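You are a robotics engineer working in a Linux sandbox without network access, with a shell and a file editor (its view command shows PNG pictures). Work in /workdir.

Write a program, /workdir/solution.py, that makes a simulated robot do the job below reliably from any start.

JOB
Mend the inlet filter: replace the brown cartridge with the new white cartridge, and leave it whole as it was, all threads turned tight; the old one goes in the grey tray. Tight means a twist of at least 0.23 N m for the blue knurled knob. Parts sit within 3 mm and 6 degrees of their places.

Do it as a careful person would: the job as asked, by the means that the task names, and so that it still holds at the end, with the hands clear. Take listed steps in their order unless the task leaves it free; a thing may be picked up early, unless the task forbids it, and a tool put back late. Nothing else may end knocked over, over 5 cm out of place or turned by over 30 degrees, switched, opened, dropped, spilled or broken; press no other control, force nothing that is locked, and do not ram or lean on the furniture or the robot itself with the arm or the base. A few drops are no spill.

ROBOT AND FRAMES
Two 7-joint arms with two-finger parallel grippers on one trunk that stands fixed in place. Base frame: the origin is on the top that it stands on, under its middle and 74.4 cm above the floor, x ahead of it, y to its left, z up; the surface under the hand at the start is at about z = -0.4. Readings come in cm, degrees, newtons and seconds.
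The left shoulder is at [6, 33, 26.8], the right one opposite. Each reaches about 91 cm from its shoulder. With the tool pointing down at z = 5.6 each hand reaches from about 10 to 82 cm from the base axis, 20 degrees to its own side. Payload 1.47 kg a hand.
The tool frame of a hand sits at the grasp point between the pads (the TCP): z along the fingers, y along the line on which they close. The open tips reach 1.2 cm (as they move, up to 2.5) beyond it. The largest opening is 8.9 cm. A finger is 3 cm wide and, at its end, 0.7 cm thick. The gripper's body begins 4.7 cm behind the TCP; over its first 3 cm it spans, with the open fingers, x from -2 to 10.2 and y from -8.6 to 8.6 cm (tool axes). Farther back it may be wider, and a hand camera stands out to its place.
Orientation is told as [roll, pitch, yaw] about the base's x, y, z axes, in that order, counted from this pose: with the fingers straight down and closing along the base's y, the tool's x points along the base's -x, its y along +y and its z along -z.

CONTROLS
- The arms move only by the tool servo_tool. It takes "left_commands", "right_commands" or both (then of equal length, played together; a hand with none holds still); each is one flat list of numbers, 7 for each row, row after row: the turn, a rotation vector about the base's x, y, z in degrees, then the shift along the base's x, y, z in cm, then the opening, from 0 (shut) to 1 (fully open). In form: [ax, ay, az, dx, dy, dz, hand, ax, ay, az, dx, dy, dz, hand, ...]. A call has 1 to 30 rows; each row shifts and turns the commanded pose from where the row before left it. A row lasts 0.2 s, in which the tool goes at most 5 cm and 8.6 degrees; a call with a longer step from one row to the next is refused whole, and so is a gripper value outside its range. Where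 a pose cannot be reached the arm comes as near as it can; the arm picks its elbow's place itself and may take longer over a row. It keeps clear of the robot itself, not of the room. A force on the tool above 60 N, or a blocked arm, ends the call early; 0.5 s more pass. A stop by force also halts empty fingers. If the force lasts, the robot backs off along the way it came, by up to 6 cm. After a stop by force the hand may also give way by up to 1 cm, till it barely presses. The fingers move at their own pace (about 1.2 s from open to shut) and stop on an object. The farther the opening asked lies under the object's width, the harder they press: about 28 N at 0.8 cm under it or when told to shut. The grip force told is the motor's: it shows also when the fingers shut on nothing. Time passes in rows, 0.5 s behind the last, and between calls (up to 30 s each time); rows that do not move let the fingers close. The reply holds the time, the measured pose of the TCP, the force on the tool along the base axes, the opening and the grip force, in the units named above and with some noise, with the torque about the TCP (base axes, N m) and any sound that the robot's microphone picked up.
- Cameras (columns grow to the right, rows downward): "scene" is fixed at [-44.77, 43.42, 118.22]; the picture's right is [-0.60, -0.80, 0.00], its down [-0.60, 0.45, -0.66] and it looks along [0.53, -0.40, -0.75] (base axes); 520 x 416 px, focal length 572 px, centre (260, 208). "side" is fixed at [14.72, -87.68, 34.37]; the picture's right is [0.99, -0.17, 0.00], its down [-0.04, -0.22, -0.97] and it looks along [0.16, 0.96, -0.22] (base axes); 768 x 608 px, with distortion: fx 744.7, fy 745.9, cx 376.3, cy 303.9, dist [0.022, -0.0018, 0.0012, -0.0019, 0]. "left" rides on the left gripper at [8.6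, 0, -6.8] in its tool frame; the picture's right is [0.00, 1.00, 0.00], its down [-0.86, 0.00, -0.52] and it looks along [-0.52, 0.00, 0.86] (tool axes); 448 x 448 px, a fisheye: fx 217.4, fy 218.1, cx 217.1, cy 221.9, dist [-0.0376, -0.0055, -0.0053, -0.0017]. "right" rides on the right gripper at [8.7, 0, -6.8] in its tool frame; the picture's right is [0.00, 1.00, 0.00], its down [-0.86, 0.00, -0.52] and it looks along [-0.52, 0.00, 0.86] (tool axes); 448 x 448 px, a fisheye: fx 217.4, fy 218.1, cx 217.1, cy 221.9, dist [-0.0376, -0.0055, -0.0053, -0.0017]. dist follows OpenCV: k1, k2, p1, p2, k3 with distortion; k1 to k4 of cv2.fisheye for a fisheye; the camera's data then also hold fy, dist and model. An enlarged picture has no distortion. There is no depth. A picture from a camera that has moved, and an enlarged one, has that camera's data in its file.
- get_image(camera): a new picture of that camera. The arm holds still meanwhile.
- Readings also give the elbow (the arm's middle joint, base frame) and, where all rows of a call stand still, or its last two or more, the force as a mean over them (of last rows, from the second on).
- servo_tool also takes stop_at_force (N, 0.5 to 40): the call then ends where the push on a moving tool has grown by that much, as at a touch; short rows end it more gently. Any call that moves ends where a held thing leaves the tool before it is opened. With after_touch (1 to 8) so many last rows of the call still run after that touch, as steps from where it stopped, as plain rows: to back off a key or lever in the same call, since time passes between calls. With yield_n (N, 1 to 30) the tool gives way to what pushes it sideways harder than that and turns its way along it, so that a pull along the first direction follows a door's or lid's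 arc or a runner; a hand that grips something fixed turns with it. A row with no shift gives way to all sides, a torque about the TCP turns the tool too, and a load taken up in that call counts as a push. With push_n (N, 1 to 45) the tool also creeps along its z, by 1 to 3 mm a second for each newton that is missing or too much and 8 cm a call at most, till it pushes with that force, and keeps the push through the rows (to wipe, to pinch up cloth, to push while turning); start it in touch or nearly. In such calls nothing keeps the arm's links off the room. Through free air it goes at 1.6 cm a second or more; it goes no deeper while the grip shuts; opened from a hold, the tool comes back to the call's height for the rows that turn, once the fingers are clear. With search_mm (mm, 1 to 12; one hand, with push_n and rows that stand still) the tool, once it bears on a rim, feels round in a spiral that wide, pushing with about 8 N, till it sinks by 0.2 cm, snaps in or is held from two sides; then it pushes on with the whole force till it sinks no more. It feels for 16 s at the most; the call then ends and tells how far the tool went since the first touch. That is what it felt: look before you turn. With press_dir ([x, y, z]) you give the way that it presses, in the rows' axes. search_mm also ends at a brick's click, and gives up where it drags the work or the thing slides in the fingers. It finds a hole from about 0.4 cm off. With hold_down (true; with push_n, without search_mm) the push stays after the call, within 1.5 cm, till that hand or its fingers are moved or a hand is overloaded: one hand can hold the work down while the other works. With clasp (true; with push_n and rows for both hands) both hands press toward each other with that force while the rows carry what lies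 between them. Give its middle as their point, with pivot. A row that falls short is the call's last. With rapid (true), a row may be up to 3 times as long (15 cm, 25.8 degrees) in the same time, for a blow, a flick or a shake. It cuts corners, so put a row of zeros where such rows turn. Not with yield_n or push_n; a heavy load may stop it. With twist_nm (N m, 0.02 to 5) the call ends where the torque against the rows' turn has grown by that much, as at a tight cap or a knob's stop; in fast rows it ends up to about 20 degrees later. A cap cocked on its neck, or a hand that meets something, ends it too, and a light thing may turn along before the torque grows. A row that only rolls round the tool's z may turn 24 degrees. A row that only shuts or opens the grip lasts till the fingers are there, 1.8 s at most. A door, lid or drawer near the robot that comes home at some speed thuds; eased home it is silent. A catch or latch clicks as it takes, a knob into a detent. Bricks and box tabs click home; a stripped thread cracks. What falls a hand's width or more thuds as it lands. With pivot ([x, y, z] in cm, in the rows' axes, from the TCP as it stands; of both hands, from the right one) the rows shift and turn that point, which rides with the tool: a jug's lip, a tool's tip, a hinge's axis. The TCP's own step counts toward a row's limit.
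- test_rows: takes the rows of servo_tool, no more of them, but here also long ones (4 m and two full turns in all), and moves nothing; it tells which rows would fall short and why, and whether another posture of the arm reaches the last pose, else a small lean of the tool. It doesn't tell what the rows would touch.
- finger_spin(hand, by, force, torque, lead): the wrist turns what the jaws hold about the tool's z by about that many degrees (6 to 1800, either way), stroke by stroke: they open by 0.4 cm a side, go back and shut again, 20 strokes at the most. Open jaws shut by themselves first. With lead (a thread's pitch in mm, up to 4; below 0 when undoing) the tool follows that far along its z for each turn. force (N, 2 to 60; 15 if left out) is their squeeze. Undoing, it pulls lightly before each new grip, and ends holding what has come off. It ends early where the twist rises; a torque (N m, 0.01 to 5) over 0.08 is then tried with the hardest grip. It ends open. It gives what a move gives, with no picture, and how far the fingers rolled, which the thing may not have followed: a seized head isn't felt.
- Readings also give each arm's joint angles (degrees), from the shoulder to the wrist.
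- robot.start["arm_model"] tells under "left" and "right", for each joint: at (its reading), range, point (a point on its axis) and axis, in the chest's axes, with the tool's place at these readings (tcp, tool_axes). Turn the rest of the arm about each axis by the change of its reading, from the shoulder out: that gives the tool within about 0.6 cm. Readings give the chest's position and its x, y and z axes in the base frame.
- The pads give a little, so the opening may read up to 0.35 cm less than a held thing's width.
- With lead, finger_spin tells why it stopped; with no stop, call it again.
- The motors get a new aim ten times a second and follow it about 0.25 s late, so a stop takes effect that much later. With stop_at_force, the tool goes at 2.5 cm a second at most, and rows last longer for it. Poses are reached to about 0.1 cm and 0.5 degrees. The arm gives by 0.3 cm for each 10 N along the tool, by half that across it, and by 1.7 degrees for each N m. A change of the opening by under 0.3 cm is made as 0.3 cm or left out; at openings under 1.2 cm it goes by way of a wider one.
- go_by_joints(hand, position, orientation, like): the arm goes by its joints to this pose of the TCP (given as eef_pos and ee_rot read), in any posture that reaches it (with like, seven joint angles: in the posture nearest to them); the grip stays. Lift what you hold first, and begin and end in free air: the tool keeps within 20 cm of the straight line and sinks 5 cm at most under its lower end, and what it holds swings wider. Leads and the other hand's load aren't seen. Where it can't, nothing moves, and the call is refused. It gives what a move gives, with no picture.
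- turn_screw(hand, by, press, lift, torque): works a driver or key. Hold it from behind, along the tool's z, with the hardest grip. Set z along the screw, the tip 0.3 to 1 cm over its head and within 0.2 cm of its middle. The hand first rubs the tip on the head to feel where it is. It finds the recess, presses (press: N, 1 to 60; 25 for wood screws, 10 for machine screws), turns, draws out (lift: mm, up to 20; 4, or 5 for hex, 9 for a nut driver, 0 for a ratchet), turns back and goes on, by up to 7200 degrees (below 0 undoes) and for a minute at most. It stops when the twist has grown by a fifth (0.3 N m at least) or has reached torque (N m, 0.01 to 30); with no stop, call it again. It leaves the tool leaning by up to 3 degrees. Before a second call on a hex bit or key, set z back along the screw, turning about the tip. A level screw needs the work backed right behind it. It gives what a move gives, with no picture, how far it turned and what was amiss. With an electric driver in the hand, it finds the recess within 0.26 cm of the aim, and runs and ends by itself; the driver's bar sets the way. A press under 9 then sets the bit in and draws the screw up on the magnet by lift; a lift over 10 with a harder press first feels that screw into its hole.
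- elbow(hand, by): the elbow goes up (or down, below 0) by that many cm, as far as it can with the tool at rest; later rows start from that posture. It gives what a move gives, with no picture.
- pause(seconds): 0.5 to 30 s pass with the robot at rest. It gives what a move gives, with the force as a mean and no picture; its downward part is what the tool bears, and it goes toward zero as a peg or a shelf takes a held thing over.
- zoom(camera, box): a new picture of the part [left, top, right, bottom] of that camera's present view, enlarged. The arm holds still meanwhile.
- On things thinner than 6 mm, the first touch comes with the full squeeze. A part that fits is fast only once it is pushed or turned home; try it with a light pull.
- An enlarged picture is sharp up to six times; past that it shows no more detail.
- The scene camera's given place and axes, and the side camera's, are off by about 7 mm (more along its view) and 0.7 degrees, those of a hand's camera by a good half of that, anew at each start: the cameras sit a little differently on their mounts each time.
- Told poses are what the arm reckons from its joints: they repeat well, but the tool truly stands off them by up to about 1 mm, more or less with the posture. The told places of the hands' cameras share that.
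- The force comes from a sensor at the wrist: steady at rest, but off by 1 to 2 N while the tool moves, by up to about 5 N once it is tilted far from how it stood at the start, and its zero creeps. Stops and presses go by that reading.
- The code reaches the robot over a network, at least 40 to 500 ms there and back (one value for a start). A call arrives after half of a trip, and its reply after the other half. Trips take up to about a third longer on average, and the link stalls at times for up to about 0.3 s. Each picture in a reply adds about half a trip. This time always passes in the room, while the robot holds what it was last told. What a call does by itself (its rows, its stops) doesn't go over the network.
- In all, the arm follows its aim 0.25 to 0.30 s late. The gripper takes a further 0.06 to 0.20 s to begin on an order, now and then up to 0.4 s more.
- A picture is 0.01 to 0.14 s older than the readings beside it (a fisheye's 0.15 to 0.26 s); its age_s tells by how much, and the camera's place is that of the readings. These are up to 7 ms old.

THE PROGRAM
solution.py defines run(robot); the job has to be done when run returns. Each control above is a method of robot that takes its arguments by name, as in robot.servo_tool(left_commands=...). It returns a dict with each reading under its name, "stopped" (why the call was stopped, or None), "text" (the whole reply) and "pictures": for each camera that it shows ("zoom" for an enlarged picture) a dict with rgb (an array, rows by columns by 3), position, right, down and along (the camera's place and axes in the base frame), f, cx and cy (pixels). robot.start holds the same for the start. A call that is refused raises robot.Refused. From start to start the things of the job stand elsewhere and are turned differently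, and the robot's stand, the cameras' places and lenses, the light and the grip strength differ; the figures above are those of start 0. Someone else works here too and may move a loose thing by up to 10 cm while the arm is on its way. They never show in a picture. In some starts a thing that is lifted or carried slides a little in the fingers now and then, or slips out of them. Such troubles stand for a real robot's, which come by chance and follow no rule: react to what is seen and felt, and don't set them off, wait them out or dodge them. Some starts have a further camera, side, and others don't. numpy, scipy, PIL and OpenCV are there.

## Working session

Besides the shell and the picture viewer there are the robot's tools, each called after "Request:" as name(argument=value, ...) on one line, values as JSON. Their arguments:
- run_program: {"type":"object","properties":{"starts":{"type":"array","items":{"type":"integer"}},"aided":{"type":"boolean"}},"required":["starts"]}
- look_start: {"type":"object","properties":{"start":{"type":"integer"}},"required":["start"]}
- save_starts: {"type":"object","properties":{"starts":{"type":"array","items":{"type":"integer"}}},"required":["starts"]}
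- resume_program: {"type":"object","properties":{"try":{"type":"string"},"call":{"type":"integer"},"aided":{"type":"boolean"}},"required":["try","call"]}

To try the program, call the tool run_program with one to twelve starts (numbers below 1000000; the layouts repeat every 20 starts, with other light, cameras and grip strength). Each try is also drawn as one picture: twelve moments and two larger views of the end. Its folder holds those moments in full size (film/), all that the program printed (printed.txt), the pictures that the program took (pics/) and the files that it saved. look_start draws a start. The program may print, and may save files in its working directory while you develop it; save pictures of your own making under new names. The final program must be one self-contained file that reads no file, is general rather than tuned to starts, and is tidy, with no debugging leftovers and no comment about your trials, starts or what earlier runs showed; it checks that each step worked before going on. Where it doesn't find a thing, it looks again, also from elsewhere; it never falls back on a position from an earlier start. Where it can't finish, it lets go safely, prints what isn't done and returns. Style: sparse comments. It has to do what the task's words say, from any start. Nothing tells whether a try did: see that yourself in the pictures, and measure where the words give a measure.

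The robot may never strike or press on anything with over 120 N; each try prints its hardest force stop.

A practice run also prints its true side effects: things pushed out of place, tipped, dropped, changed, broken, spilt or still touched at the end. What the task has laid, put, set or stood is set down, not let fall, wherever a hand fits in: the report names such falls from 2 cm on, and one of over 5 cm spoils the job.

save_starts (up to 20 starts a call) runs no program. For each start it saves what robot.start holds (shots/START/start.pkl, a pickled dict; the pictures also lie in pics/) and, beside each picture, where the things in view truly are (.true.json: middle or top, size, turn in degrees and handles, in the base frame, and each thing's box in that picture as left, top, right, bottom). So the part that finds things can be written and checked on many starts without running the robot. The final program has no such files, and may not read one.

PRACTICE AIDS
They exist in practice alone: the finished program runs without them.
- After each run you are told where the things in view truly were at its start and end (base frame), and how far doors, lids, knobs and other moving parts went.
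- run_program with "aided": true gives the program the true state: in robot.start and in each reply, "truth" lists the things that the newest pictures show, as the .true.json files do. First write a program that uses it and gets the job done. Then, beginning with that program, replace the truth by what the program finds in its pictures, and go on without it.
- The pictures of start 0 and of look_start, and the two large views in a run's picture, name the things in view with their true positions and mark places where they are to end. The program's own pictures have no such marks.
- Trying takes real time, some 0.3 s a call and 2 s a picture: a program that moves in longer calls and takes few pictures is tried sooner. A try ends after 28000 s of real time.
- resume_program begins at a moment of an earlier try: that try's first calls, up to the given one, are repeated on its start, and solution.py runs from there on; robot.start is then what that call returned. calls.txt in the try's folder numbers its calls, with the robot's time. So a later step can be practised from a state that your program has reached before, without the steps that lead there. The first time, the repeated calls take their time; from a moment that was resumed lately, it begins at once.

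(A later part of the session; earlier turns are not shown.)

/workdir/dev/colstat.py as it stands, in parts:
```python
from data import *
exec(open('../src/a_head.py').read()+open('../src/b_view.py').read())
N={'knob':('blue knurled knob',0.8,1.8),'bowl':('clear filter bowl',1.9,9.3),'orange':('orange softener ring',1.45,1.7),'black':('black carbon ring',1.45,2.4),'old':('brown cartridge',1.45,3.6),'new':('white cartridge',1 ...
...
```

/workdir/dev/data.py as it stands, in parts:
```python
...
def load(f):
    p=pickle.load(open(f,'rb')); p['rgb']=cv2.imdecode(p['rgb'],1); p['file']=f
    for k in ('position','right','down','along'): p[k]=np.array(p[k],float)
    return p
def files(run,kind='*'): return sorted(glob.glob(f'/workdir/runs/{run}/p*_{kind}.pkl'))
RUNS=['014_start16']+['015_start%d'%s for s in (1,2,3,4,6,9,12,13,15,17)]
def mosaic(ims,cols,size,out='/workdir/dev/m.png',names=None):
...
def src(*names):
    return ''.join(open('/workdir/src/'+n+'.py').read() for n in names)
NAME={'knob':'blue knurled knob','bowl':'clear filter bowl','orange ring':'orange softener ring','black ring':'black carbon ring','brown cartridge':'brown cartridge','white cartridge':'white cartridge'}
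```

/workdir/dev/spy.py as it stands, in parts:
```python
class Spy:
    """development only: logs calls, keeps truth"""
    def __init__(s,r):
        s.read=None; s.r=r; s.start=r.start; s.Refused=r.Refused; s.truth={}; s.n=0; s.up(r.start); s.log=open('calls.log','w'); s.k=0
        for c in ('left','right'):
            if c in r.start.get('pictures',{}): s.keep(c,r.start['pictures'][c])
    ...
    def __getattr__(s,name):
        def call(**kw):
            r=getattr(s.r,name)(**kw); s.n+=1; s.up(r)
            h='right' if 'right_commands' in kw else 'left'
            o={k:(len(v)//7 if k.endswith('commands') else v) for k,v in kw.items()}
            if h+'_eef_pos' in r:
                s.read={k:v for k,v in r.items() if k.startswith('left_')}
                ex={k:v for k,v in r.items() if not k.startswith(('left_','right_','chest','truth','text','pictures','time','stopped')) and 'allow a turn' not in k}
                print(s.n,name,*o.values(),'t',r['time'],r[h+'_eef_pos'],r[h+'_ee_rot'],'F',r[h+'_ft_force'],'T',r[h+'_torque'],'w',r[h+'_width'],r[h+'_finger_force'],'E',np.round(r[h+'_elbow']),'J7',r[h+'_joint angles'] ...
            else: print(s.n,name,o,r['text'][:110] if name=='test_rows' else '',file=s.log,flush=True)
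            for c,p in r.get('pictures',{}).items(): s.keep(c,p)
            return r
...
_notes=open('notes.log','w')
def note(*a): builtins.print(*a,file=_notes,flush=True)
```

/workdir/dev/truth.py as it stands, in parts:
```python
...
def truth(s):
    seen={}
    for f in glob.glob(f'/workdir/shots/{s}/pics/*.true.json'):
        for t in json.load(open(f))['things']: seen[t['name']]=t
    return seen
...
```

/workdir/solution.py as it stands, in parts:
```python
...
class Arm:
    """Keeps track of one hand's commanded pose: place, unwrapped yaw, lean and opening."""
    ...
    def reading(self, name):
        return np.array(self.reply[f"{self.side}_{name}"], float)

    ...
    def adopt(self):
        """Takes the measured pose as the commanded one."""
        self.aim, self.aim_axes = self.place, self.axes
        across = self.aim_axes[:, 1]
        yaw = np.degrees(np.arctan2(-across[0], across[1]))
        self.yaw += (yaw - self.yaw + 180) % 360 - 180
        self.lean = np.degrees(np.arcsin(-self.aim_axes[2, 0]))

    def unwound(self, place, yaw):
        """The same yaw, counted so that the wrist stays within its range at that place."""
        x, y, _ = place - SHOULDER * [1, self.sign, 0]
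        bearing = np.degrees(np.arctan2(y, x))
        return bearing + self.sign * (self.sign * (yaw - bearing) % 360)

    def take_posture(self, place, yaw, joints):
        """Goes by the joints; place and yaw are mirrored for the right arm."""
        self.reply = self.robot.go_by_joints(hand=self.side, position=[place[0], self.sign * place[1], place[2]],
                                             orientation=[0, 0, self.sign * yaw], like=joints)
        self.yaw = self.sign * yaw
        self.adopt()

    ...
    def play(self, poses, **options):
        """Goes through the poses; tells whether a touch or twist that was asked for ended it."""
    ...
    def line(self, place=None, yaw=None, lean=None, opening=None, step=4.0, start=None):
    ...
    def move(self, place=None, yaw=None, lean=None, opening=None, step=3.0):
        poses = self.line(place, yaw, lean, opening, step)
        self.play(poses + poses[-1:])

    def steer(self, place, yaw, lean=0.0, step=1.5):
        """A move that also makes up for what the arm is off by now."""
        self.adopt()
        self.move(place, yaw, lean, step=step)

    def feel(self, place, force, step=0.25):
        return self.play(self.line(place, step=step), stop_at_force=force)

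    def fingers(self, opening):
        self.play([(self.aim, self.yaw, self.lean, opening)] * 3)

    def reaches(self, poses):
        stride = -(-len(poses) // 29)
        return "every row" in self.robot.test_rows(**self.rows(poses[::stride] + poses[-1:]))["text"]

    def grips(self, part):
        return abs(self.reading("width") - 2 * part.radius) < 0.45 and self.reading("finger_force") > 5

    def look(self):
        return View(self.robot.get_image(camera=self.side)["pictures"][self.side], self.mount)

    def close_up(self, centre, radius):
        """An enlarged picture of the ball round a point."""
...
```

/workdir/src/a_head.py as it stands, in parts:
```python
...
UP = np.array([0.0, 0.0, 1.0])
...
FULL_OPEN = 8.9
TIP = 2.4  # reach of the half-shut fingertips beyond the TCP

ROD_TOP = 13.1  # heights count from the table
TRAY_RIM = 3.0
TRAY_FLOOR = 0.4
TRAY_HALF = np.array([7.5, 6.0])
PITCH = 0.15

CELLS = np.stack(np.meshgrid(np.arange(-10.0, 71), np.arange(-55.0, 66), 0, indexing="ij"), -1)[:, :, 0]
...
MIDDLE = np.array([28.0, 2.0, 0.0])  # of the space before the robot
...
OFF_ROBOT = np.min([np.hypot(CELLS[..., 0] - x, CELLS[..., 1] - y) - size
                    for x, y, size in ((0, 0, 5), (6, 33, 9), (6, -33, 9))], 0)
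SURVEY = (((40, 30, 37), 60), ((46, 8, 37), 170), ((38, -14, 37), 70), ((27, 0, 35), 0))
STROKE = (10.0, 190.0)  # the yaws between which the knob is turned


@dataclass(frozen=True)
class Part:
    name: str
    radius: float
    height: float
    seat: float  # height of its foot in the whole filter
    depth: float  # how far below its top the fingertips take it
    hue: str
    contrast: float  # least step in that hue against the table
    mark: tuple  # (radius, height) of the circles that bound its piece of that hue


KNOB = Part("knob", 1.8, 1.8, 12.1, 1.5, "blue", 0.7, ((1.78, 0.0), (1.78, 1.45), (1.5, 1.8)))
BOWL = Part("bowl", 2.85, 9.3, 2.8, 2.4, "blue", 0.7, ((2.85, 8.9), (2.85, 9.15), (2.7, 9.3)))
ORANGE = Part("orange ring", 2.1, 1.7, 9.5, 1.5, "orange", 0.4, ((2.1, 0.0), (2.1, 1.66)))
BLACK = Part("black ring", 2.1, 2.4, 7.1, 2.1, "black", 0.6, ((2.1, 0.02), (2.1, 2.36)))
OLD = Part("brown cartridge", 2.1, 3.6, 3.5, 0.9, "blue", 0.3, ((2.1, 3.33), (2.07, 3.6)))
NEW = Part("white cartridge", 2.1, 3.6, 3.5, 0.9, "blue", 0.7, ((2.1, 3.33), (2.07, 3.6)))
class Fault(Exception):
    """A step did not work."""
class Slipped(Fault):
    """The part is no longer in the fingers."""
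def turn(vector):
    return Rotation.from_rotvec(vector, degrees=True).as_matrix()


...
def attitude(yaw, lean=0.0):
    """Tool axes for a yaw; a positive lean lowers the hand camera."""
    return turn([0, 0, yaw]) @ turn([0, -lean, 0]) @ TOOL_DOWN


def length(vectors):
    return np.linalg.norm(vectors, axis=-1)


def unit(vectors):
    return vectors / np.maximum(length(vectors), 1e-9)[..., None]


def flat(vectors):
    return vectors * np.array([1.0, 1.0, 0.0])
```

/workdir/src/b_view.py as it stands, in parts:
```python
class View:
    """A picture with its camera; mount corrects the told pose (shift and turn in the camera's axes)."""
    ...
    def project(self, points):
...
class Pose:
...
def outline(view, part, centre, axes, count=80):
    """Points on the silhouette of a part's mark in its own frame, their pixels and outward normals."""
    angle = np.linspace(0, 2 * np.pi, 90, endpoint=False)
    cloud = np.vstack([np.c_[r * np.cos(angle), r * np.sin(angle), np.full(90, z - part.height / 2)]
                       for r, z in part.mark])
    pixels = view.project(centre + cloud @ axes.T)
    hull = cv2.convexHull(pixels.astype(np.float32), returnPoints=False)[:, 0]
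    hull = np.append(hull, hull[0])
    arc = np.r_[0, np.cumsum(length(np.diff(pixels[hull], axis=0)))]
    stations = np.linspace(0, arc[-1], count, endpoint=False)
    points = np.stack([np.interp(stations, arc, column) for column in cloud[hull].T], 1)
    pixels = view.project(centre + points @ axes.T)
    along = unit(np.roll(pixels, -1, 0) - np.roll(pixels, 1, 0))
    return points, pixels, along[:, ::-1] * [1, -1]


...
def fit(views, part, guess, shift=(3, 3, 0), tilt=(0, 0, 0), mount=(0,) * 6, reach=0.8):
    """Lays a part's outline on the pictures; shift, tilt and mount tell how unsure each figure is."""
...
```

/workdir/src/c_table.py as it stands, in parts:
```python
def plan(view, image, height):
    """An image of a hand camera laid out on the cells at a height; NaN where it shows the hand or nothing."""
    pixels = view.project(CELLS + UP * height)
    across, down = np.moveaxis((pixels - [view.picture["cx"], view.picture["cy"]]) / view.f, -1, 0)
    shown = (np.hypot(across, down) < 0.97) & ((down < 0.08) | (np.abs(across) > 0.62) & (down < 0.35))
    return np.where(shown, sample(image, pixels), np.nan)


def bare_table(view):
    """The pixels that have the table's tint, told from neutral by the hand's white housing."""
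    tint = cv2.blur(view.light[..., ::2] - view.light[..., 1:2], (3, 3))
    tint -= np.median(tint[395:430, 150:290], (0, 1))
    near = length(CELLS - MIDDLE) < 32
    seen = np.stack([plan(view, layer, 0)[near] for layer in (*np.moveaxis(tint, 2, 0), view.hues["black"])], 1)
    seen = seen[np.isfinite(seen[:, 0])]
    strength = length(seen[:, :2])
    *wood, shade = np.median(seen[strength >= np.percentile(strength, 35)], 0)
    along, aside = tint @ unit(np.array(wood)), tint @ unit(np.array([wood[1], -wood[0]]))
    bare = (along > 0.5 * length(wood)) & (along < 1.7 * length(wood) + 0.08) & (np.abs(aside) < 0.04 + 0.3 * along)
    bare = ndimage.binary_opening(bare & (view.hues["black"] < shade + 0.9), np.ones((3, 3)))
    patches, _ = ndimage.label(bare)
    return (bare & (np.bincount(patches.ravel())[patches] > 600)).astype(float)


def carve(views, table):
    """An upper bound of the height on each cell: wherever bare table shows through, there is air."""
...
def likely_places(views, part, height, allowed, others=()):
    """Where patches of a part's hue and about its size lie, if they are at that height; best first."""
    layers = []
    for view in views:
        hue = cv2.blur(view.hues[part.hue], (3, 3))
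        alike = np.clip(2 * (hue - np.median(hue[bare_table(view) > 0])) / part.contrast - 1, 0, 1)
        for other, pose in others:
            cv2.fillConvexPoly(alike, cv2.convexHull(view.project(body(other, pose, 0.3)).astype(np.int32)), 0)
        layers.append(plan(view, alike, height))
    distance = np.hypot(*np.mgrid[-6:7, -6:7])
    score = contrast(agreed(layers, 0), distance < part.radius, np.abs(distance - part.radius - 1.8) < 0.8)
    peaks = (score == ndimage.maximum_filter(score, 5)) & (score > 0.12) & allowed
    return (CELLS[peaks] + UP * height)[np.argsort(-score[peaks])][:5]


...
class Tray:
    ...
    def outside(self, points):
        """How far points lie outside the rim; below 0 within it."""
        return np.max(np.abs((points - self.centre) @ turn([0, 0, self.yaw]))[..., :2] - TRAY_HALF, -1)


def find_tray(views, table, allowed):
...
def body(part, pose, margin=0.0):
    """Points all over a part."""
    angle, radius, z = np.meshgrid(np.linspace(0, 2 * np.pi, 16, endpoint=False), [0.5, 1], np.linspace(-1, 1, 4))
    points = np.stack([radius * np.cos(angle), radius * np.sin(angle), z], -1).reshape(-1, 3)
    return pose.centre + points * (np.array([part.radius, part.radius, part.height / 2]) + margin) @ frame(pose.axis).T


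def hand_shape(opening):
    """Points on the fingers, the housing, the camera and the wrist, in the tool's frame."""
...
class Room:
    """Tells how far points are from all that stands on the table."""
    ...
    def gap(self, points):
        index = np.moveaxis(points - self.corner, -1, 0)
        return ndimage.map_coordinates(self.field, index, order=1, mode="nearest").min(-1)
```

```bash
cd /workdir && python - <<'EOF'
s=open('src/c_table.py').read()
s=s.replace('''        alike = np.clip(2 * (hue - np.median(hue[bare_table(view) > 0])) / part.contrast - 1, 0, 1)
''','''        plain = max(np.median(hue[bare_table(view) > 0]), np.median(hue[HOUSING]))
        alike = np.clip(2 * (hue - plain) / part.contrast - 1, 0, 1)
''').replace('tint[395:430, 150:290]','tint[HOUSING]')
open('src/c_table.py','w').write(s)
s=open('src/a_head.py').read()
s=s.replace('TIP = 2.4','HOUSING = np.s_[395:430, 150:290]  # the white gripper body in its own camera\'s picture\nTIP = 2.4')
s=s.replace('''piece of that hue
''','''piece of that hue
    reversible: bool = True

    @property
    def mark_height(self):
        return (self.mark[0][1] + self.mark[-1][1]) / 2
''').replace('(1.5, 1.8)))','(1.5, 1.8)), False)').replace('(2.7, 9.3)))','(2.7, 9.3)), False)')
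open('src/a_head.py','w').write(s)
s=open('src/b_view.py').read()
s=s.replace('''    pixels = view.project(centre + cloud @ axes.T)
    hull''','''    if part.reversible and axes[:, 2] @ (view.place - centre) < 0:
        cloud = -cloud
    pixels = view.project(centre + cloud @ axes.T)
    hull''')
open('src/b_view.py','w').write(s)
EOF
cat > src/e_bench.py <<'EOF'


class Bench:
    """What is known of the table and the things on it."""

    def __init__(self, views):
        self.table = 0.0
        self.fixed = carve(views, self.table)
        near = (OFF_ROBOT > 1) & (length(CELLS - MIDDLE) < 45)
        self.poses = {}
        for part, foot in ((BOWL, BOWL.seat), (NEW, 0.0)):
            places = likely_places(views, part, foot + part.mark_height, near, self.poses.items())
            fits = [fit(views, part, standing(part, place, foot), (2, 2, 1), reach=1.2) for place in places]
            self.poses[part] = max(fits, key=lambda pose: pose.match, default=None)
            if not fits or self.poses[part].match < 0.25:
                raise Fault(f"the {part.name} was not found")
        self.rod = flat(self.poses[BOWL].centre)
        self.tray = find_tray(views, self.table, near & (length(CELLS - self.rod) > 8))
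        if self.tray.match < 0.65:
            raise Fault("the tray was not found")
        for zone, top in ((length(CELLS - self.rod) < 8, 3), (length((CELLS - self.rod) / [6, 14, 1]) < 1, 3),
                          (length(flat(CELLS - self.poses[NEW].centre)) < 4, 0),
                          (self.tray.outside(CELLS) < 2.5, 0), (OFF_ROBOT < 3, 1)):
            self.fixed[zone] = np.minimum(self.fixed[zone], top)

    def seated(self, part):
        return standing(part, self.rod, self.table + part.seat)

    def on_rod(self, pose):
        return length(flat(pose.centre - self.rod)) < 1.2

    def heights(self, without):
        heights = np.maximum(self.fixed, TRAY_RIM * (np.abs(self.tray.outside(CELLS) + 0.1) < 0.6))
        heights[length(CELLS - self.rod) < 0.9] = ROD_TOP
        for part, pose in self.poses.items():
            if part is not without:
                points = body(part, pose) - CELLS[0, 0]
                index = np.clip(points[:, :2].round().astype(int), 0, np.array(heights.shape) - 1)
                np.maximum.at(heights, tuple(index.T), points[:, 2] - self.table)
        return heights

    def free_spots(self, part, near):
        """Places on the table with room for a part and the hand; best first."""
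        heights = self.heights(part)
        wants = ((ndimage.distance_transform_edt(heights == 0), 8.5 if part is BOWL else 6.5),
                 (ndimage.distance_transform_edt(heights < 5), 9), (OFF_ROBOT, 12), (CELLS[..., 0], 15))
        cost = length(flat(CELLS - near)) + sum(np.maximum(want - have, 0) ** 2 * 100 / want ** 2 * 2
                                                for have, want in wants)
        spots = []
        for _ in range(3):
            spots.append(CELLS.reshape(-1, 3)[cost.argmin()] + UP * self.table)
            cost[length(flat(CELLS - spots[-1])) < 5] = np.inf
        return spots

    def places_of(self, part, view):
        others = [(other, pose) for other, pose in self.poses.items() if other is not part]
        allowed = ndimage.minimum_filter(self.fixed, 3) < 4
        return likely_places([view], part, self.table + part.mark_height, allowed, others)

    def review(self, view):
        """Follows the tray and the standing parts, should they have been moved."""
        tray = find_tray([view], self.table, ndimage.maximum_filter(self.fixed, 7) == 0)
        if tray.match > 0.75:
            self.tray = tray
        for part, pose in self.poses.items():
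            if self.on_rod(pose) or pose.tilt > 10 or fit([view], part, pose, (0.3, 0.3, 0), reach=0.5).match > 0.5:
                continue
            fits = [fit([view], part, standing(part, place, self.table), reach=1.2)
                    for place in self.places_of(part, view) if length(flat(place - pose.centre)) < 13]
            self.poses[part] = max([pose for pose in fits if pose.match > 0.8], key=lambda pose: pose.match, default=pose)
EOF
cat >> src/b_view.py <<'EOF'


def standing(part, place, foot):
    return Pose(flat(place) + UP * (foot + part.height / 2), UP)


def mark_of(part, pose):
    return pose.centre + pose.axis * (part.mark_height - part.height / 2)
EOF
cat > src/f_job.py <<'EOF'


class Job:
    def __init__(self, robot):
        self.robot = robot
        self.arm = Arm(robot, "left")
        self.bench = None
        self.held = None  # the part in the fingers
        self.hold = None  # and its pose in the tool's frame
        self.setbacks = 0

    @property
    def favoured_yaw(self):
        return (90, 140, 45, 180, 10)[self.setbacks % 5]

    # Moving about

    def route(self, goal, shape, room, ceiling):
        """Poses that lead over all that is in the way, low while a part is carried; None if there are none."""
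        arm, (place, yaw, lean, opening) = self.arm, goal
        start = (flat(arm.aim), arm.yaw, arm.lean, opening)
        stations = [start] + arm.line(flat(place), yaw, lean, step=2.0 if self.held else 3.0, start=start)
        levels, least = [], None
        for spot, heading, slant, _ in stations:
            points = spot + shape @ attitude(heading, slant).T
            tried = self.bench.table + np.arange(CARRY if self.held else CRUISE, ceiling) - points[:, 2].min()
            gaps = room.gap(points + tried[:, None, None] * UP)
            least = min(0.8, gaps.max() - 0.1) if least is None else least
            if gaps.max() < least:
                return None
            levels.append(tried[np.argmax(gaps >= min(2.0, gaps.max() - 0.2))])
        levels = ndimage.maximum_filter1d(levels, 3)
        levels[0], levels[-1] = max(levels[0], arm.aim[2]), max(levels[-1], place[2])
        levels = np.minimum(np.maximum.accumulate(levels), np.maximum.accumulate(levels[::-1])[::-1])
        apart = np.abs(np.subtract.outer(*[np.arange(len(levels))] * 2))
        poses = [(arm.aim, arm.yaw, arm.lean, arm.opening)]
        for (spot, *rest), level in zip(stations, np.max(levels - 2.0 * apart, 1)):
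            poses += arm.line(spot + UP * level, *rest, step=3.7 if len(poses) > 1 else 2.0, start=poses[-1])
        return poses[1:] + arm.line(place, step=2.0, start=poses[-1])

    def go(self, options, opening, part=None):
        """Goes to the best of the options (place, yaw, lean, hover, cost), and stops by hover above it."""
        arm = self.arm
        room = Room(self.bench.heights(part), self.bench.table)
        hand = hand_shape(opening)
        ranked = []
        for place, yaw, lean, hover, cost in options:
            yaw = arm.unwound(place, yaw)
            points = place + hand @ attitude(yaw, lean).T
            if room.gap(points + UP * hover) > 0.5:
                cost += 2 * max(2.5 - room.gap(points), 0) ** 2 + abs(yaw - self.favoured_yaw) / 60
                ranked.append((cost, place, yaw, lean, hover))
        ranked.sort(key=lambda option: option[0])
        if self.held:
            shape, opening = np.vstack([hand, body(self.held, self.hold)]), arm.opening
        else:
            shape, room = hand, Room(self.bench.heights(None), self.bench.table)
        for ceiling in (24, 36):
            for _, place, yaw, lean, hover in ranked:
                poses = self.route((place + UP * hover, yaw, lean, opening), shape, room, ceiling)
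                if poses and arm.reaches(poses + arm.line(place, start=poses[-1])):
                    arm.play(poses + poses[-1:])
                    self.check_hold()
                    return place, yaw, lean
        raise Fault("there is no clear way")

    def check_hold(self):
        if self.held and not self.arm.grips(self.held):
            raise Slipped("the part left the fingers")

    def rise(self):
        """Draws the hand and its load straight up, clear of the rod if it is near."""
        arm = self.arm
        shape = np.vstack([hand_shape(arm.opening)] + ([body(self.held, self.hold)] if self.held else []))
        lowest = arm.aim[2] + (shape @ arm.aim_axes.T)[:, 2].min() - self.bench.table
        clear = ROD_TOP + 1.2 if length(flat(arm.aim - self.bench.rod)) < 4 else CARRY
        if lowest < clear and arm.feel(arm.aim + UP * (clear - lowest), 15, 0.5):
            raise Fault("the hand was held back")
        self.check_hold()

    # Looking

    def survey(self):
        arm, views = self.arm, []
        for place, yaw in SURVEY:
            arm.move(place + turn([0, 0, 100 * self.setbacks]) @ [min(self.setbacks, 1) * 4, 0, 0], yaw)
            views.append(arm.look())
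        self.bench = Bench(views)
        return True

    def gauge(self):
        """Finds the rod's axis and the camera's mounting by looking round the cap, and its height by touch."""
        arm, bench = self.arm, self.bench
        cap, views = bench.poses[BOWL], []
        arm.move(flat(cap.centre) + UP * max(arm.aim[2], 30), self.favoured_yaw, 0.0, FULL_OPEN)
        for yaw, lean, rise in ((self.favoured_yaw, 0.0, 11), (STROKE[1], 0.0, 9), (100, -18.0, 9), (STROKE[0], 0.0, 7)):
            arm.move(mark_of(BOWL, cap) + UP * rise, yaw, lean)
            views.append(arm.close_up(mark_of(BOWL, cap), 5))
            if len(views) == 1:
                cap = fit(views, BOWL, cap, (2, 2, 0.5), reach=1.8)
        cap = fit(views, BOWL, cap, (2, 2, 0.7), mount=MOUNT_SPREAD, reach=1.5)
        if cap.match < 0.6:
            raise Fault("the filter's cap was not recognised")
        top = cap.centre + UP * (BOWL.height / 2 + TIP)
        arm.move(top + UP * 4, opening=4.6)
        arm.steer(top + UP * 3, STROKE[0])
        if not arm.feel(top - UP * 1.5, 3, 0.15) or arm.place[2] > top[2] + 1.3:
            raise Fault("the cap was not felt where it was seen")
        bench.rod, bench.table = flat(cap.centre), arm.place[2] - TIP - BOWL.height - BOWL.seat
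        arm.move(arm.aim + UP * 0.6)
        cap = fit(views, BOWL, bench.seated(BOWL), (1, 1, 0), mount=MOUNT_SPREAD, reach=1.0)
        bench.rod, arm.mount = flat(cap.centre), views[0].mount
        note('gauge', bench.rod, bench.table, top[2] - arm.place[2] + 0.6, cap.match, arm.mount) #dev
        bench.poses.update({part: bench.seated(part) for part in (KNOB, BOWL, ORANGE, BLACK, OLD)})
        bench.poses[NEW] = standing(NEW, bench.poses[NEW].centre, bench.table)
        return True

    def overlook(self, point):
        inward = unit(flat(MIDDLE - point))
        options = [(flat(point) + inward * shift + UP * (self.bench.table + 22), yaw, 0.0, 0.0, shift)
                   for shift in (0, 5, 10, 16, 24) for yaw in range(0, 360, 45)]
        self.go(options, self.arm.opening if self.held else FULL_OPEN, self.held)
        view = self.arm.look()
        self.bench.review(view)
        return view

    def refit(self, part, pose, reach=1.0):
        """Looks closely at where a part should be."""
        view = self.arm.close_up(mark_of(part, pose), part.radius + 1.2 + reach)
        if self.bench.on_rod(pose):
            return fit([view], part, pose, (0.2, 0.2, 1), reach=reach)
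        return fit([view], part, pose, tilt=(0, 0, 10 * (pose.tilt > 10)), reach=reach)

    def seek_on_rod(self, part):
        bench = self.bench
        guesses = [standing(part, bench.rod, bench.table + foot) for foot in np.arange(part.seat, ROD_TOP + 1, 1.2)]
        view = self.arm.close_up(np.mean([mark_of(part, guess) for guess in guesses], 0), 7)
        return max((fit([view], part, guess, (0.2, 0.2, 1), (3, 3, 0)) for guess in guesses), key=lambda pose: pose.match)

    def sightings(self, part):
        bench = self.bench
        for point in [bench.poses[part].centre] + [np.array(place) for place, _ in SURVEY[::-1]]:
            view = self.overlook(point)
            yield self.refit(part, bench.poses[part])
            if part is not KNOB and length(flat(self.arm.place - bench.rod)) < 12:
                yield self.seek_on_rod(part)
            for place in bench.places_of(part, view):
                yield self.refit(part, standing(part, place, bench.table), 1.5)

    def locate(self, part):
        bench = self.bench
        if part is KNOB and bench.on_rod(bench.poses[part]) and self.grip_knob():
            return bench.seated(part)
        for pose in self.sightings(part):
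            note('sighting', part.name, pose.centre, pose.tilt, pose.match, truth_of(part)) #dev
            if pose.match > 0.65:
                bench.poses[part] = pose
                return pose
        raise Fault(f"the {part.name} was not found")

    # Taking and setting down

    def grasp(self, part, pose, yaw, lean):
        """The TCP's place for gripping a part near its upper end."""
        axes = attitude(yaw, lean)
        if lean == 0 and pose.tilt < 15:
            return pose.centre + UP * (part.height / 2 - part.depth + TIP)
        place = pose.centre + pose.axis * max(part.height / 2 - 1.5, 0) - axes @ [-0.4, 0, TIP - 0.9]
        lowest = place[2] + (hand_shape(2 * part.radius) @ axes.T)[:, 2].min()
        return place + UP * max(self.bench.table + 0.25 - lowest, 0)

    def pick(self, part, pose):
        arm, bench = self.arm, self.bench
        if part is KNOB and bench.on_rod(pose):
            return self.unscrew()
        leans = (0.0,) if bench.on_rod(pose) else (0.0, 20.0, -30.0)
        ways = [(yaw, lean, abs(lean) / 3) for lean in leans for yaw in range(0, 360, 15)]
        options = [(self.grasp(part, pose, yaw, lean), yaw, lean, 4.5, cost) for yaw, lean, cost in ways]
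        _, yaw, lean = self.go(options, 2 * part.radius + 1.8, part)
        seen = self.refit(part, pose, 0.6)
        note('hover', part.name, yaw, lean, seen.centre - pose.centre, seen.match) #dev
        if seen.match < 0.55 or length(seen.centre - pose.centre) > 0.7:
            raise Fault(f"the {part.name} is no longer where it was")
        place = self.grasp(part, seen, yaw, lean)
        arm.steer(place + UP * 3.3, yaw, lean)
        if arm.feel(place, 5, 0.4) and arm.place[2] > place[2] + 0.4:
            raise Fault("the fingers met something")
        arm.fingers(2 * part.radius - 0.9)
        if not arm.grips(part):
            raise Fault(f"the {part.name} was not gripped")
        self.take(part, seen)
        self.rise()

    def take(self, part, pose):
        axes = self.arm.axes
        self.held, self.hold = part, Pose((pose.centre - self.arm.place) @ axes * [1, 0, 1], pose.axis @ axes)

    def release(self):
        arm, part = self.arm, self.held
        axis = arm.axes @ self.hold.axis
        self.bench.poses[part] = Pose(arm.place + arm.axes @ self.hold.centre, UP if axis[2] > 0.95 else axis)
        self.held = None
        arm.fingers(2 * part.radius + 1.5)

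    def bring(self, spots):
        """Holds the part over one of the spots, upright or else on its side; gives the TCP's place on landing."""
        part, hold = self.held, self.hold
        lean = (np.degrees(np.arctan2(-hold.axis[0], -hold.axis[2])) + 67) % 90 - 67
        lean = 0.0 if abs(lean) < 3 else lean
        shape = np.vstack([hand_shape(2 * part.radius), body(part, hold)])
        drop = -(shape @ attitude(0, lean).T)[:, 2].min()
        options = [(spot - flat(attitude(yaw, lean) @ hold.centre) + UP * drop, yaw, lean, CARRY, 3.0 * rank)
                   for rank, spot in enumerate(spots) for yaw in range(0, 360, 15)]
        return self.go(options, 2 * part.radius + 1.5, part)[0]

    def set_down(self, place):
        arm, part = self.arm, self.held
        if not arm.feel(place + UP * 1.0, 3, 0.5) and not arm.feel(place - UP * 1.0, 3, 0.2):
            raise Fault(f"the {part.name} found no support")
        note('down', part.name, place, arm.yaw, arm.lean, arm.place[2] - place[2]) #dev
        if arm.place[2] > place[2] + 1.2:
            raise Fault(f"the {part.name} met something")
        self.release()
        self.bench.poses[part].centre[2] += place[2] - arm.place[2]

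    def park(self):
        self.set_down(self.bring(self.bench.free_spots(self.held, self.arm.place)))

    def scrap(self):
        bench = self.bench
        self.overlook(bench.tray.centre)
        floor = flat(bench.tray.centre) + UP * (bench.table + TRAY_FLOOR)
        place = self.bring([floor + turn([0, 0, bench.tray.yaw]) @ [shift, 0, 0] for shift in (0, 2.8, -2.8)])
        view = self.arm.look()
        if np.nansum(plan(view, bare_table(view), floor[2])[bench.tray.outside(CELLS) < -1]) > 6:
            raise Fault("the tray is no longer where it was")
        self.set_down(place)

    # Work on the rod

    def held_straight(self):
        return -self.hold.axis[2] > np.cos(np.radians(5)) and abs(self.hold.centre[0]) < 0.5

    def align(self, yaws):
        """Holds the part over the rod; gives the yaw, or None if it has shifted in the fingers."""
        arm, part, hold = self.arm, self.held, self.hold
        over = standing(part, self.bench.rod, self.bench.table + ROD_TOP + 2).centre
        fall = ROD_TOP + 2 - part.seat
        options = [(over - attitude(yaw) @ hold.centre - UP * fall, yaw, 0.0, fall, 0.0) for yaw in yaws]
        _, yaw, _ = self.go(options, 2 * part.radius + 1.5, part)
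        guess = Pose(arm.place + arm.axes @ hold.centre, arm.axes @ hold.axis)
        view = arm.close_up(mark_of(part, guess), part.radius + 1.6)
        loose = fit([view], part, guess, (1, 1, 1), (10, 10, 0))
        seen = fit([view], part, guess, (1, 1, 0), reach=0.4)
        note('held', part.name, (loose.centre - guess.centre) @ arm.axes, loose.tilt, loose.match, (seen.centre - arm.place) @ arm.axes, seen.match) #dev
        shifted = seen.match < 0.45 or length(loose.centre - guess.centre) > 0.4 or loose.tilt > 6
        if shifted and loose.match > 0.5:
            self.take(part, loose)
        if shifted:
            return None
        hold.centre = (seen.centre - arm.place) @ arm.axes
        return yaw

    def lower(self, foot, yaw, force, step):
        """Lowers the held part along the rod's axis; tells whether it met resistance."""
        arm = self.arm
        place = standing(self.held, self.bench.rod, self.bench.table + foot).centre - attitude(yaw) @ self.hold.centre
        arm.adopt()
        arm.play([(flat(place) + UP * (arm.aim[2] - 0.1), yaw, 0.0, arm.opening)])
        return arm.feel(place, force, step)

    def foot_height(self):
        return (self.arm.place + self.arm.axes @ self.hold.centre)[2] - self.held.height / 2 - self.bench.table

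    def slide_on(self, yaw):
        arm, part = self.arm, self.held
        self.lower(ROD_TOP + 0.5, yaw, 5, 0.5)
        if not self.lower(ROD_TOP - 0.6, yaw, 6, 0.3):
            self.lower(part.seat - 0.5, yaw, 8, 0.4)
        for _ in range(3):
            note('foot', self.foot_height() - part.seat, arm.reading('ft_force')) #dev
            if self.foot_height() < part.seat + 0.25:
                break
            arm.play([(arm.aim, arm.yaw, arm.lean, arm.opening)] * 2, push_n=8, search_mm=3)
            note('search', arm.reply['text'][-300:]) #dev
            arm.adopt()
            arm.move(arm.aim + UP * 0.1)
            arm.feel(arm.aim - UP * (self.foot_height() - part.seat + 0.5), 8, 0.4)
        self.check_hold()
        if self.foot_height() > part.seat + 0.8:
            raise Fault(f"the {part.name} did not slide home")
        self.release()

    def grip_knob(self):
        """Tells whether the knob is on the rod, and holds it if so."""
        arm, bench = self.arm, self.bench
        place = bench.rod + UP * (bench.table + KNOB.seat + 0.55 + TIP)
        if length(arm.aim - place) > 1:
            self.go([(place, STROKE[0], 0.0, 3.0, 0.0)], 5.2, KNOB)
            arm.steer(place + UP * 2.4, STROKE[0])
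        if arm.feel(place, 5):
            raise Fault("the fingers met something")
        arm.fingers(KNOB_SHUT)
        return arm.grips(KNOB)

    def regrip(self, place, yaw):
        arm = self.arm
        opened = (arm.aim, arm.yaw, arm.lean, KNOB_OPEN)
        arm.play([opened] + arm.line(place, yaw, 0.0, start=opened))
        arm.adopt()
        arm.play([(place, yaw, 0.0, KNOB_OPEN)] + [(place, yaw, 0.0, KNOB_SHUT)] * 2)
        if not arm.grips(KNOB):
            raise Fault("the knob was not gripped")

    def comes_off(self):
        """Pulls lightly on the gripped knob."""
        arm, place = self.arm, self.arm.aim
        if not arm.feel(place + UP * 0.8, 4, 0.1):
            return True
        arm.play([(place, arm.yaw, arm.lean, arm.opening)])
        return False

    def unscrew(self):
        arm, bench = self.arm, self.bench
        place = bench.rod + UP * arm.aim[2]
        for stroke in range(24):
            if stroke:
                self.regrip(place, STROKE[0])
            place = place + UP * STROKE_LEAD * (stroke < 14)
            arm.play(arm.line(place, STROKE[1]))
            if self.comes_off():
                note('strokes', stroke + 1) #dev
                self.take(KNOB, standing(KNOB, arm.place, bench.table + ROD_TOP + 0.7))
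                return self.rise()
        raise Fault("the knob did not come off")

    def start_thread(self):
        """Sets the held knob on the rod and gives it a first turn; gives the height of its foot."""
        arm = self.arm
        self.lower(ROD_TOP + 0.5, STROKE[1], 3, 0.4)
        if not self.lower(KNOB.seat + 0.2, STROKE[1], 3, 0.1):
            raise Fault("the knob did not meet the rod")
        foot = self.foot_height()
        note('knob lands', foot) #dev
        self.held, self.bench.poses[KNOB] = None, self.bench.seated(KNOB)
        arm.play([(arm.aim - UP * 0.08, arm.yaw, arm.lean, arm.opening)])
        return foot

    def screw_down(self, foot):
        """Turns the gripped knob till it seats, slowly near the end, and then up to the torque."""
        arm, bench = self.arm, self.bench
        place = arm.aim
        for stroke in range(26):
            if stroke or arm.yaw < STROKE[1] - 5:
                place = bench.rod + UP * max(place[2], bench.table + KNOB.seat + 0.35 + TIP)
                self.regrip(place, STROKE[1])
            count = 18 if foot - stroke * STROKE_LEAD > KNOB.seat + 0.35 else 60
            poses = [(place - UP * STROKE_LEAD * t, STROKE[1] + (STROKE[0] - STROKE[1]) * t, 0.0, KNOB_SHUT)
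                     for t in np.arange(1, count + 1) / count]
            place = poses[-1][0]
            if arm.play(poses, twist_nm=0.12) and self.tighten():
                note('tight after', stroke, arm.yaw) #dev
                return
        raise Fault("the knob did not get tight")

    def tighten(self):
        """Tells whether a few more degrees bring the twist up to the torque."""
        arm, place = self.arm, self.bench.rod + UP * self.arm.aim[2]
        opened = (arm.aim, arm.yaw, arm.lean, KNOB_OPEN)
        arm.play([opened] + arm.line(place, np.mean(STROKE), 0.0, start=opened))
        arm.steer(place, np.mean(STROKE))
        rest = arm.reading("torque")[2]
        arm.fingers(KNOB_SHUT)
        twists = []
        while len(twists) < 20 and not (twists and twists[-1] > TORQUE):
            arm.move(yaw=arm.yaw - 1.5)
            twists.append(arm.reading("torque")[2] - rest)
        note('twists', np.array(twists)) #dev
        return twists[-1] > TORQUE or min(twists[-4:]) > 0.7 * TORQUE

    def knob_is_home(self):
        arm, bench = self.arm, self.bench
        top = bench.rod + UP * (bench.table + KNOB.seat + KNOB.height + TIP)
        arm.fingers(KNOB_OPEN)
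        arm.move(top + UP * 2, step=1.5)
        arm.fingers(1.6)
        arm.feel(top - UP * 0.5, 3, 0.15)
        excess = arm.place[2] - top[2]
        note('knob top', excess) #dev
        arm.move(top + UP * 3)
        return abs(excess) < 0.35

    # The steps: each does what is next and tells whether its aim is seen to be reached

    def take_off(self, part):
        if not self.held:
            pose = self.locate(part)
            if pose.tilt < 10 and length(flat(pose.centre - self.bench.rod)) > part.radius + 5.5:
                return True
            self.pick(part, pose)
        self.park()

    def discard(self):
        if not self.held:
            pose = self.locate(OLD)
            if self.bench.tray.outside(pose.centre) < -1.2 and pose.centre[2] < self.bench.table + 3:
                return True
            self.pick(OLD, pose)
        self.scrap()

    def put_on(self, part):
        if not self.held:
            pose = self.locate(part)
            if length(pose.centre - self.bench.seated(part).centre) < 0.3:
                self.bench.poses[part] = self.bench.seated(part)
                return True
            self.pick(part, pose)
        yaw = self.align(range(0, 360, 15)) if self.held_straight() else None
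        if yaw is None:
            self.park()
        else:
            self.slide_on(yaw)

    def screw_on(self):
        foot = KNOB.seat
        if not self.held:
            pose = self.locate(KNOB)
            if not self.bench.on_rod(pose):
                self.pick(KNOB, pose)
        if self.held:
            if not self.held_straight() or self.align(STROKE[1:]) is None:
                return self.park()
            foot = self.start_thread()
        self.screw_down(foot)
        if self.knob_is_home():
            return True
        if self.grip_knob():
            self.unscrew()
            self.park()

    def recover(self):
        """Lets go of what is not held fast, and gets clear."""
        arm = self.arm
        arm.reply = self.robot.pause(seconds=0.5)
        if self.held and not arm.grips(self.held):
            self.release()
        elif not self.held:
            arm.fingers(max(arm.opening, arm.reading("width") + 1.2))
        if self.bench:
            self.rise()

    def persist(self, step, *parts):
        self.setbacks, why = 0, None
        for _ in range(14):
            try:
                if why:
                    self.recover()
                why = None
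                if step(*parts):
                    return
            except (Fault, self.robot.Refused) as fault:
                note('FAULT', step.__name__, [part.name for part in parts], fault) #dev
                self.setbacks, why = self.setbacks + 1, fault
        raise Fault(why or "it did not hold")

    def prepare(self):
        other = Arm(self.robot, "right")
        for arm in (self.arm, other):
            arm.move(flat(arm.aim) + UP * 41)
        other.take_posture((30, 72, 42), 150, [45, 0, -105, 85, 0, 90, -90])
        self.arm.take_posture((34, 16, 40), 60, [30, -25, 0, 115, 0, 90, -90])
        return True

    def withdraw(self):
        if self.held:
            self.park()
        if self.bench:
            self.go([(MIDDLE + UP * 36, yaw, 0.0, 0.0, 0.0) for yaw in range(0, 360, 45)], FULL_OPEN)
        return True


def run(robot):
    robot = Spy(robot) #dev
    job = Job(robot)
    steps = [("make room for the left arm", job.prepare), ("find the things", job.survey),
             ("measure the filter", job.gauge),
             *[(f"take off the {part.name}", job.take_off, part) for part in (KNOB, BOWL, ORANGE, BLACK)],
             ("put the brown cartridge in the tray", job.discard),
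             *[(f"put on the {part.name}", job.put_on, part) for part in (NEW, BLACK, ORANGE, BOWL)],
             ("screw the knob tight", job.screw_on), ("check the tray", job.discard)]
    try:
        while steps:
            note('STEP', steps[0][0]) #dev
            job.persist(*steps[0][1:])
            steps.pop(0)
        print("Done.")
    except Fault as fault:
        print(f"Stopped, as {fault}. Not done: {'; '.join(step[0] for step in steps)}.")
    try:
        job.persist(job.withdraw)
    except Fault as fault:
        print(f"The hand is not clear, as {fault}.")
EOF
python - <<'EOF'
s=open('/workdir/src/a_head.py').read()
s=s.replace('PITCH = 0.15\n','''CARRY = 5.0  # least height of a carried part
CRUISE = 11.0  # and of an empty hand on its way
''').replace('''knob is turned
''','''knob is turned
STROKE_LEAD = 0.075  # its travel in one stroke
KNOB_SHUT, KNOB_OPEN = 2.7, 4.8
TORQUE = 0.42  # N m, well over the 0.23 asked for
MOUNT_SPREAD = (0.25, 0.25, 0.6, 0.4, 0.4, 0.4)
''')
open('/workdir/src/a_head.py','w').write(s)
s=open('/workdir/dev/spy.py').read()
s=s.replace("s.read=None;","global SPY; SPY=s; s.t=0; s.read=None;").replace("s.read={k:v","s.t=r['time']; s.read={k:v")
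s=s.replace("def note(*a): builtins.print(*a,file=_notes,flush=True)",'''SPY=None
np.set_printoptions(precision=2,suppress=True,linewidth=200)
def note(*a): builtins.print(SPY and SPY.n,*[round(float(x),2) if isinstance(x,(float,np.floating)) else x for x in a],file=_notes,flush=True)
def truth_of(part):
    t=SPY.truth.get({'knob':'blue knurled knob','bowl':'clear filter bowl','orange ring':'orange softener ring','black ring':'black carbon ring'}.get(part.name,part.name))
    return (t['centre'],t['tilt']) if t else \'\'''')
open('/workdir/dev/spy.py','w').write(s)
EOF
cat > build.sh <<'EOF'
#!/bin/bash
# build.sh dev|final
cd /workdir
if [ "$1" = final ]; then cat src/[a-f]_*.py | grep -v '#dev$' > solution.py
else (cat src/[a-e]_*.py; echo; cat dev/spy.py src/f_job.py $2) > solution.py; fi
python -m py_compile solution.py && wc -l solution.py
EOF
chmod +x build.sh; ./build.sh dev
cat > dev/t_bench.py <<'EOF'
from data import *
import time
exec(src('a_head','b_view','c_table','e_bench'))
np.set_printoptions(precision=1,suppress=True,linewidth=170)
ims=[];names=[]
for r in RUNS+['016_start4']:
    ps=[load(f) for f in files(r,'left')[(r[2]=='6'):][:4]]; T=ps[-1]['truth']
    t=time.time(); vs=[View(p,np.zeros(6)) for p in ps]
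    b=Bench(vs)
    print(r,(b.tray.centre-T['grey tray']['centre'])[:2],round(b.tray.match,2),*[f"{b.poses[p].centre-T[NAME[p.name]]['centre']} {b.poses[p].match:.2f}" for p in (BOWL,NEW)],round(time.time()-t,1),end=' ')
    for p in (KNOB,BOWL,ORANGE,BLACK):
        s=b.free_spots(p,b.rod)[0]; b.poses[p]=standing(p,s,0); print(s[:2],end='')
    print()
    H=b.heights(None)
    ims+=[cv2.resize(cv2.applyColorMap((np.sqrt(H/28)*255).astype(np.uint8),cv2.COLORMAP_JET)[:,:,::-1],None,fx=3,fy=3,interpolation=0)]
cv2.imwrite('m.png',np.vstack([np.hstack(ims[i:i+4]) for i in (0,4,8)])[:,:,::-1])
EOF
cd dev; python t_bench.py
```

```text
1055 solution.py
014_start16 [-0.2 -0.3] 0.96 [-0.  -0.2 -0.3] 0.52 [-0.1 -0.1 -0.7] 0.98 0.6 [34. 25.][32. 35.][15. 14.][24. 10.]
015_start1 [0.5 0. ] 0.96 [ 0.1 -0.3 -0.1] 0.73 [ 0.3 -0.3 -0.2] 0.45 0.6 [31.  5.][28. 16.][28. -3.][ 17. -10.]
015_start2 [-0.4  0.3] 0.91 [-0.3 -0.  -0.4] 0.50 [-0.2 -0.  -0.4] 0.75 0.5 [25. 21.][24.  2.][23. 12.][25. 29.]
015_start3 [-0.3 -0.3] 0.99 [-0.3 -0.1 -0.3] 0.75 [-0.2 -0.2 -0.3] 0.99 0.5 [28.  7.][30. 19.][17. -1.][25. -1.]
015_start4 [ 0.  -0.2] 0.84 [-0.5  0.1  0.3] 0.74 [-0.5  0.1  0.3] 1.00 0.5 [29.  4.][29. 21.][24. -3.][16. -5.]
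015_start6 [-0.3 -0.1] 0.96 [-0.5 -0.1  0.1] 0.84 [-0.4 -0.2 -0.1] 0.63 0.5 [33.  6.][32. 21.][14.  9.][17.  0.]
015_start9 [ 0.6 -0.4] 0.94 [ 0.3  0.1 -0.8] 0.92 [ 0.4  0.  -0.8] 0.98 0.4 [16.  4.][30. 27.][14. 12.][16. -5.]
015_start12 [ 0.3 -0.1] 0.97 [ 0.2  0.  -0.3] 0.83 [ 0.2 -0.  -0.5] 0.87 0.6 [34.  5.][32. -5.][31. 13.][25. 20.]
015_start13 [0.2 0. ] 0.95 [ 0.1 -0.1 -0.9] 0.63 [ 0.3 -0.2 -1. ] 0.91 0.5 [31. 17.][17. -1.][35. 25.][27. 35.]
015_start15 [0.2 0.1] 0.96 [-0.2 -0.   0.2] 0.96 [-0.2 -0.   0.2] 0.68 0.7 [33. 19.][35.  9.][15. 12.][19. -3.]
015_start17 [ 0.3 -0.3] 0.95 [ 0.  -0.1 -1.1] 0.72 [ 0.2 -0.1 -0.9] 0.75 0.4 [15. 12.][36.  3.][16.  3.][33. 15.]Traceback (most recent call last):
  File "/workdir/dev/t_bench.py", line 9, in <module>
    b=Bench(vs)
  File "<string>", line 339, in __init__
Fault: the white cartridge was not found
```

View /workdir/dev/m.png

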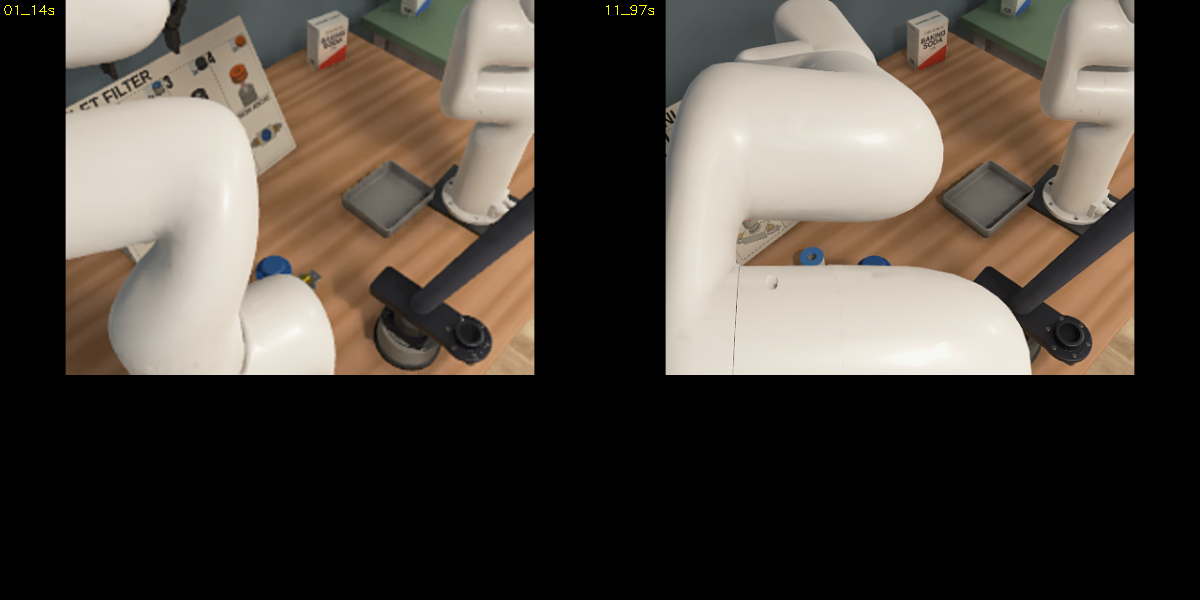

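```bash
cd /workdir/dev && python - <<'EOF'
from data import *
mosaic([load(f)['rgb'] for f in files('016_start4','left')[1:]],4,448)
EOF
```

```text
(no output)
```

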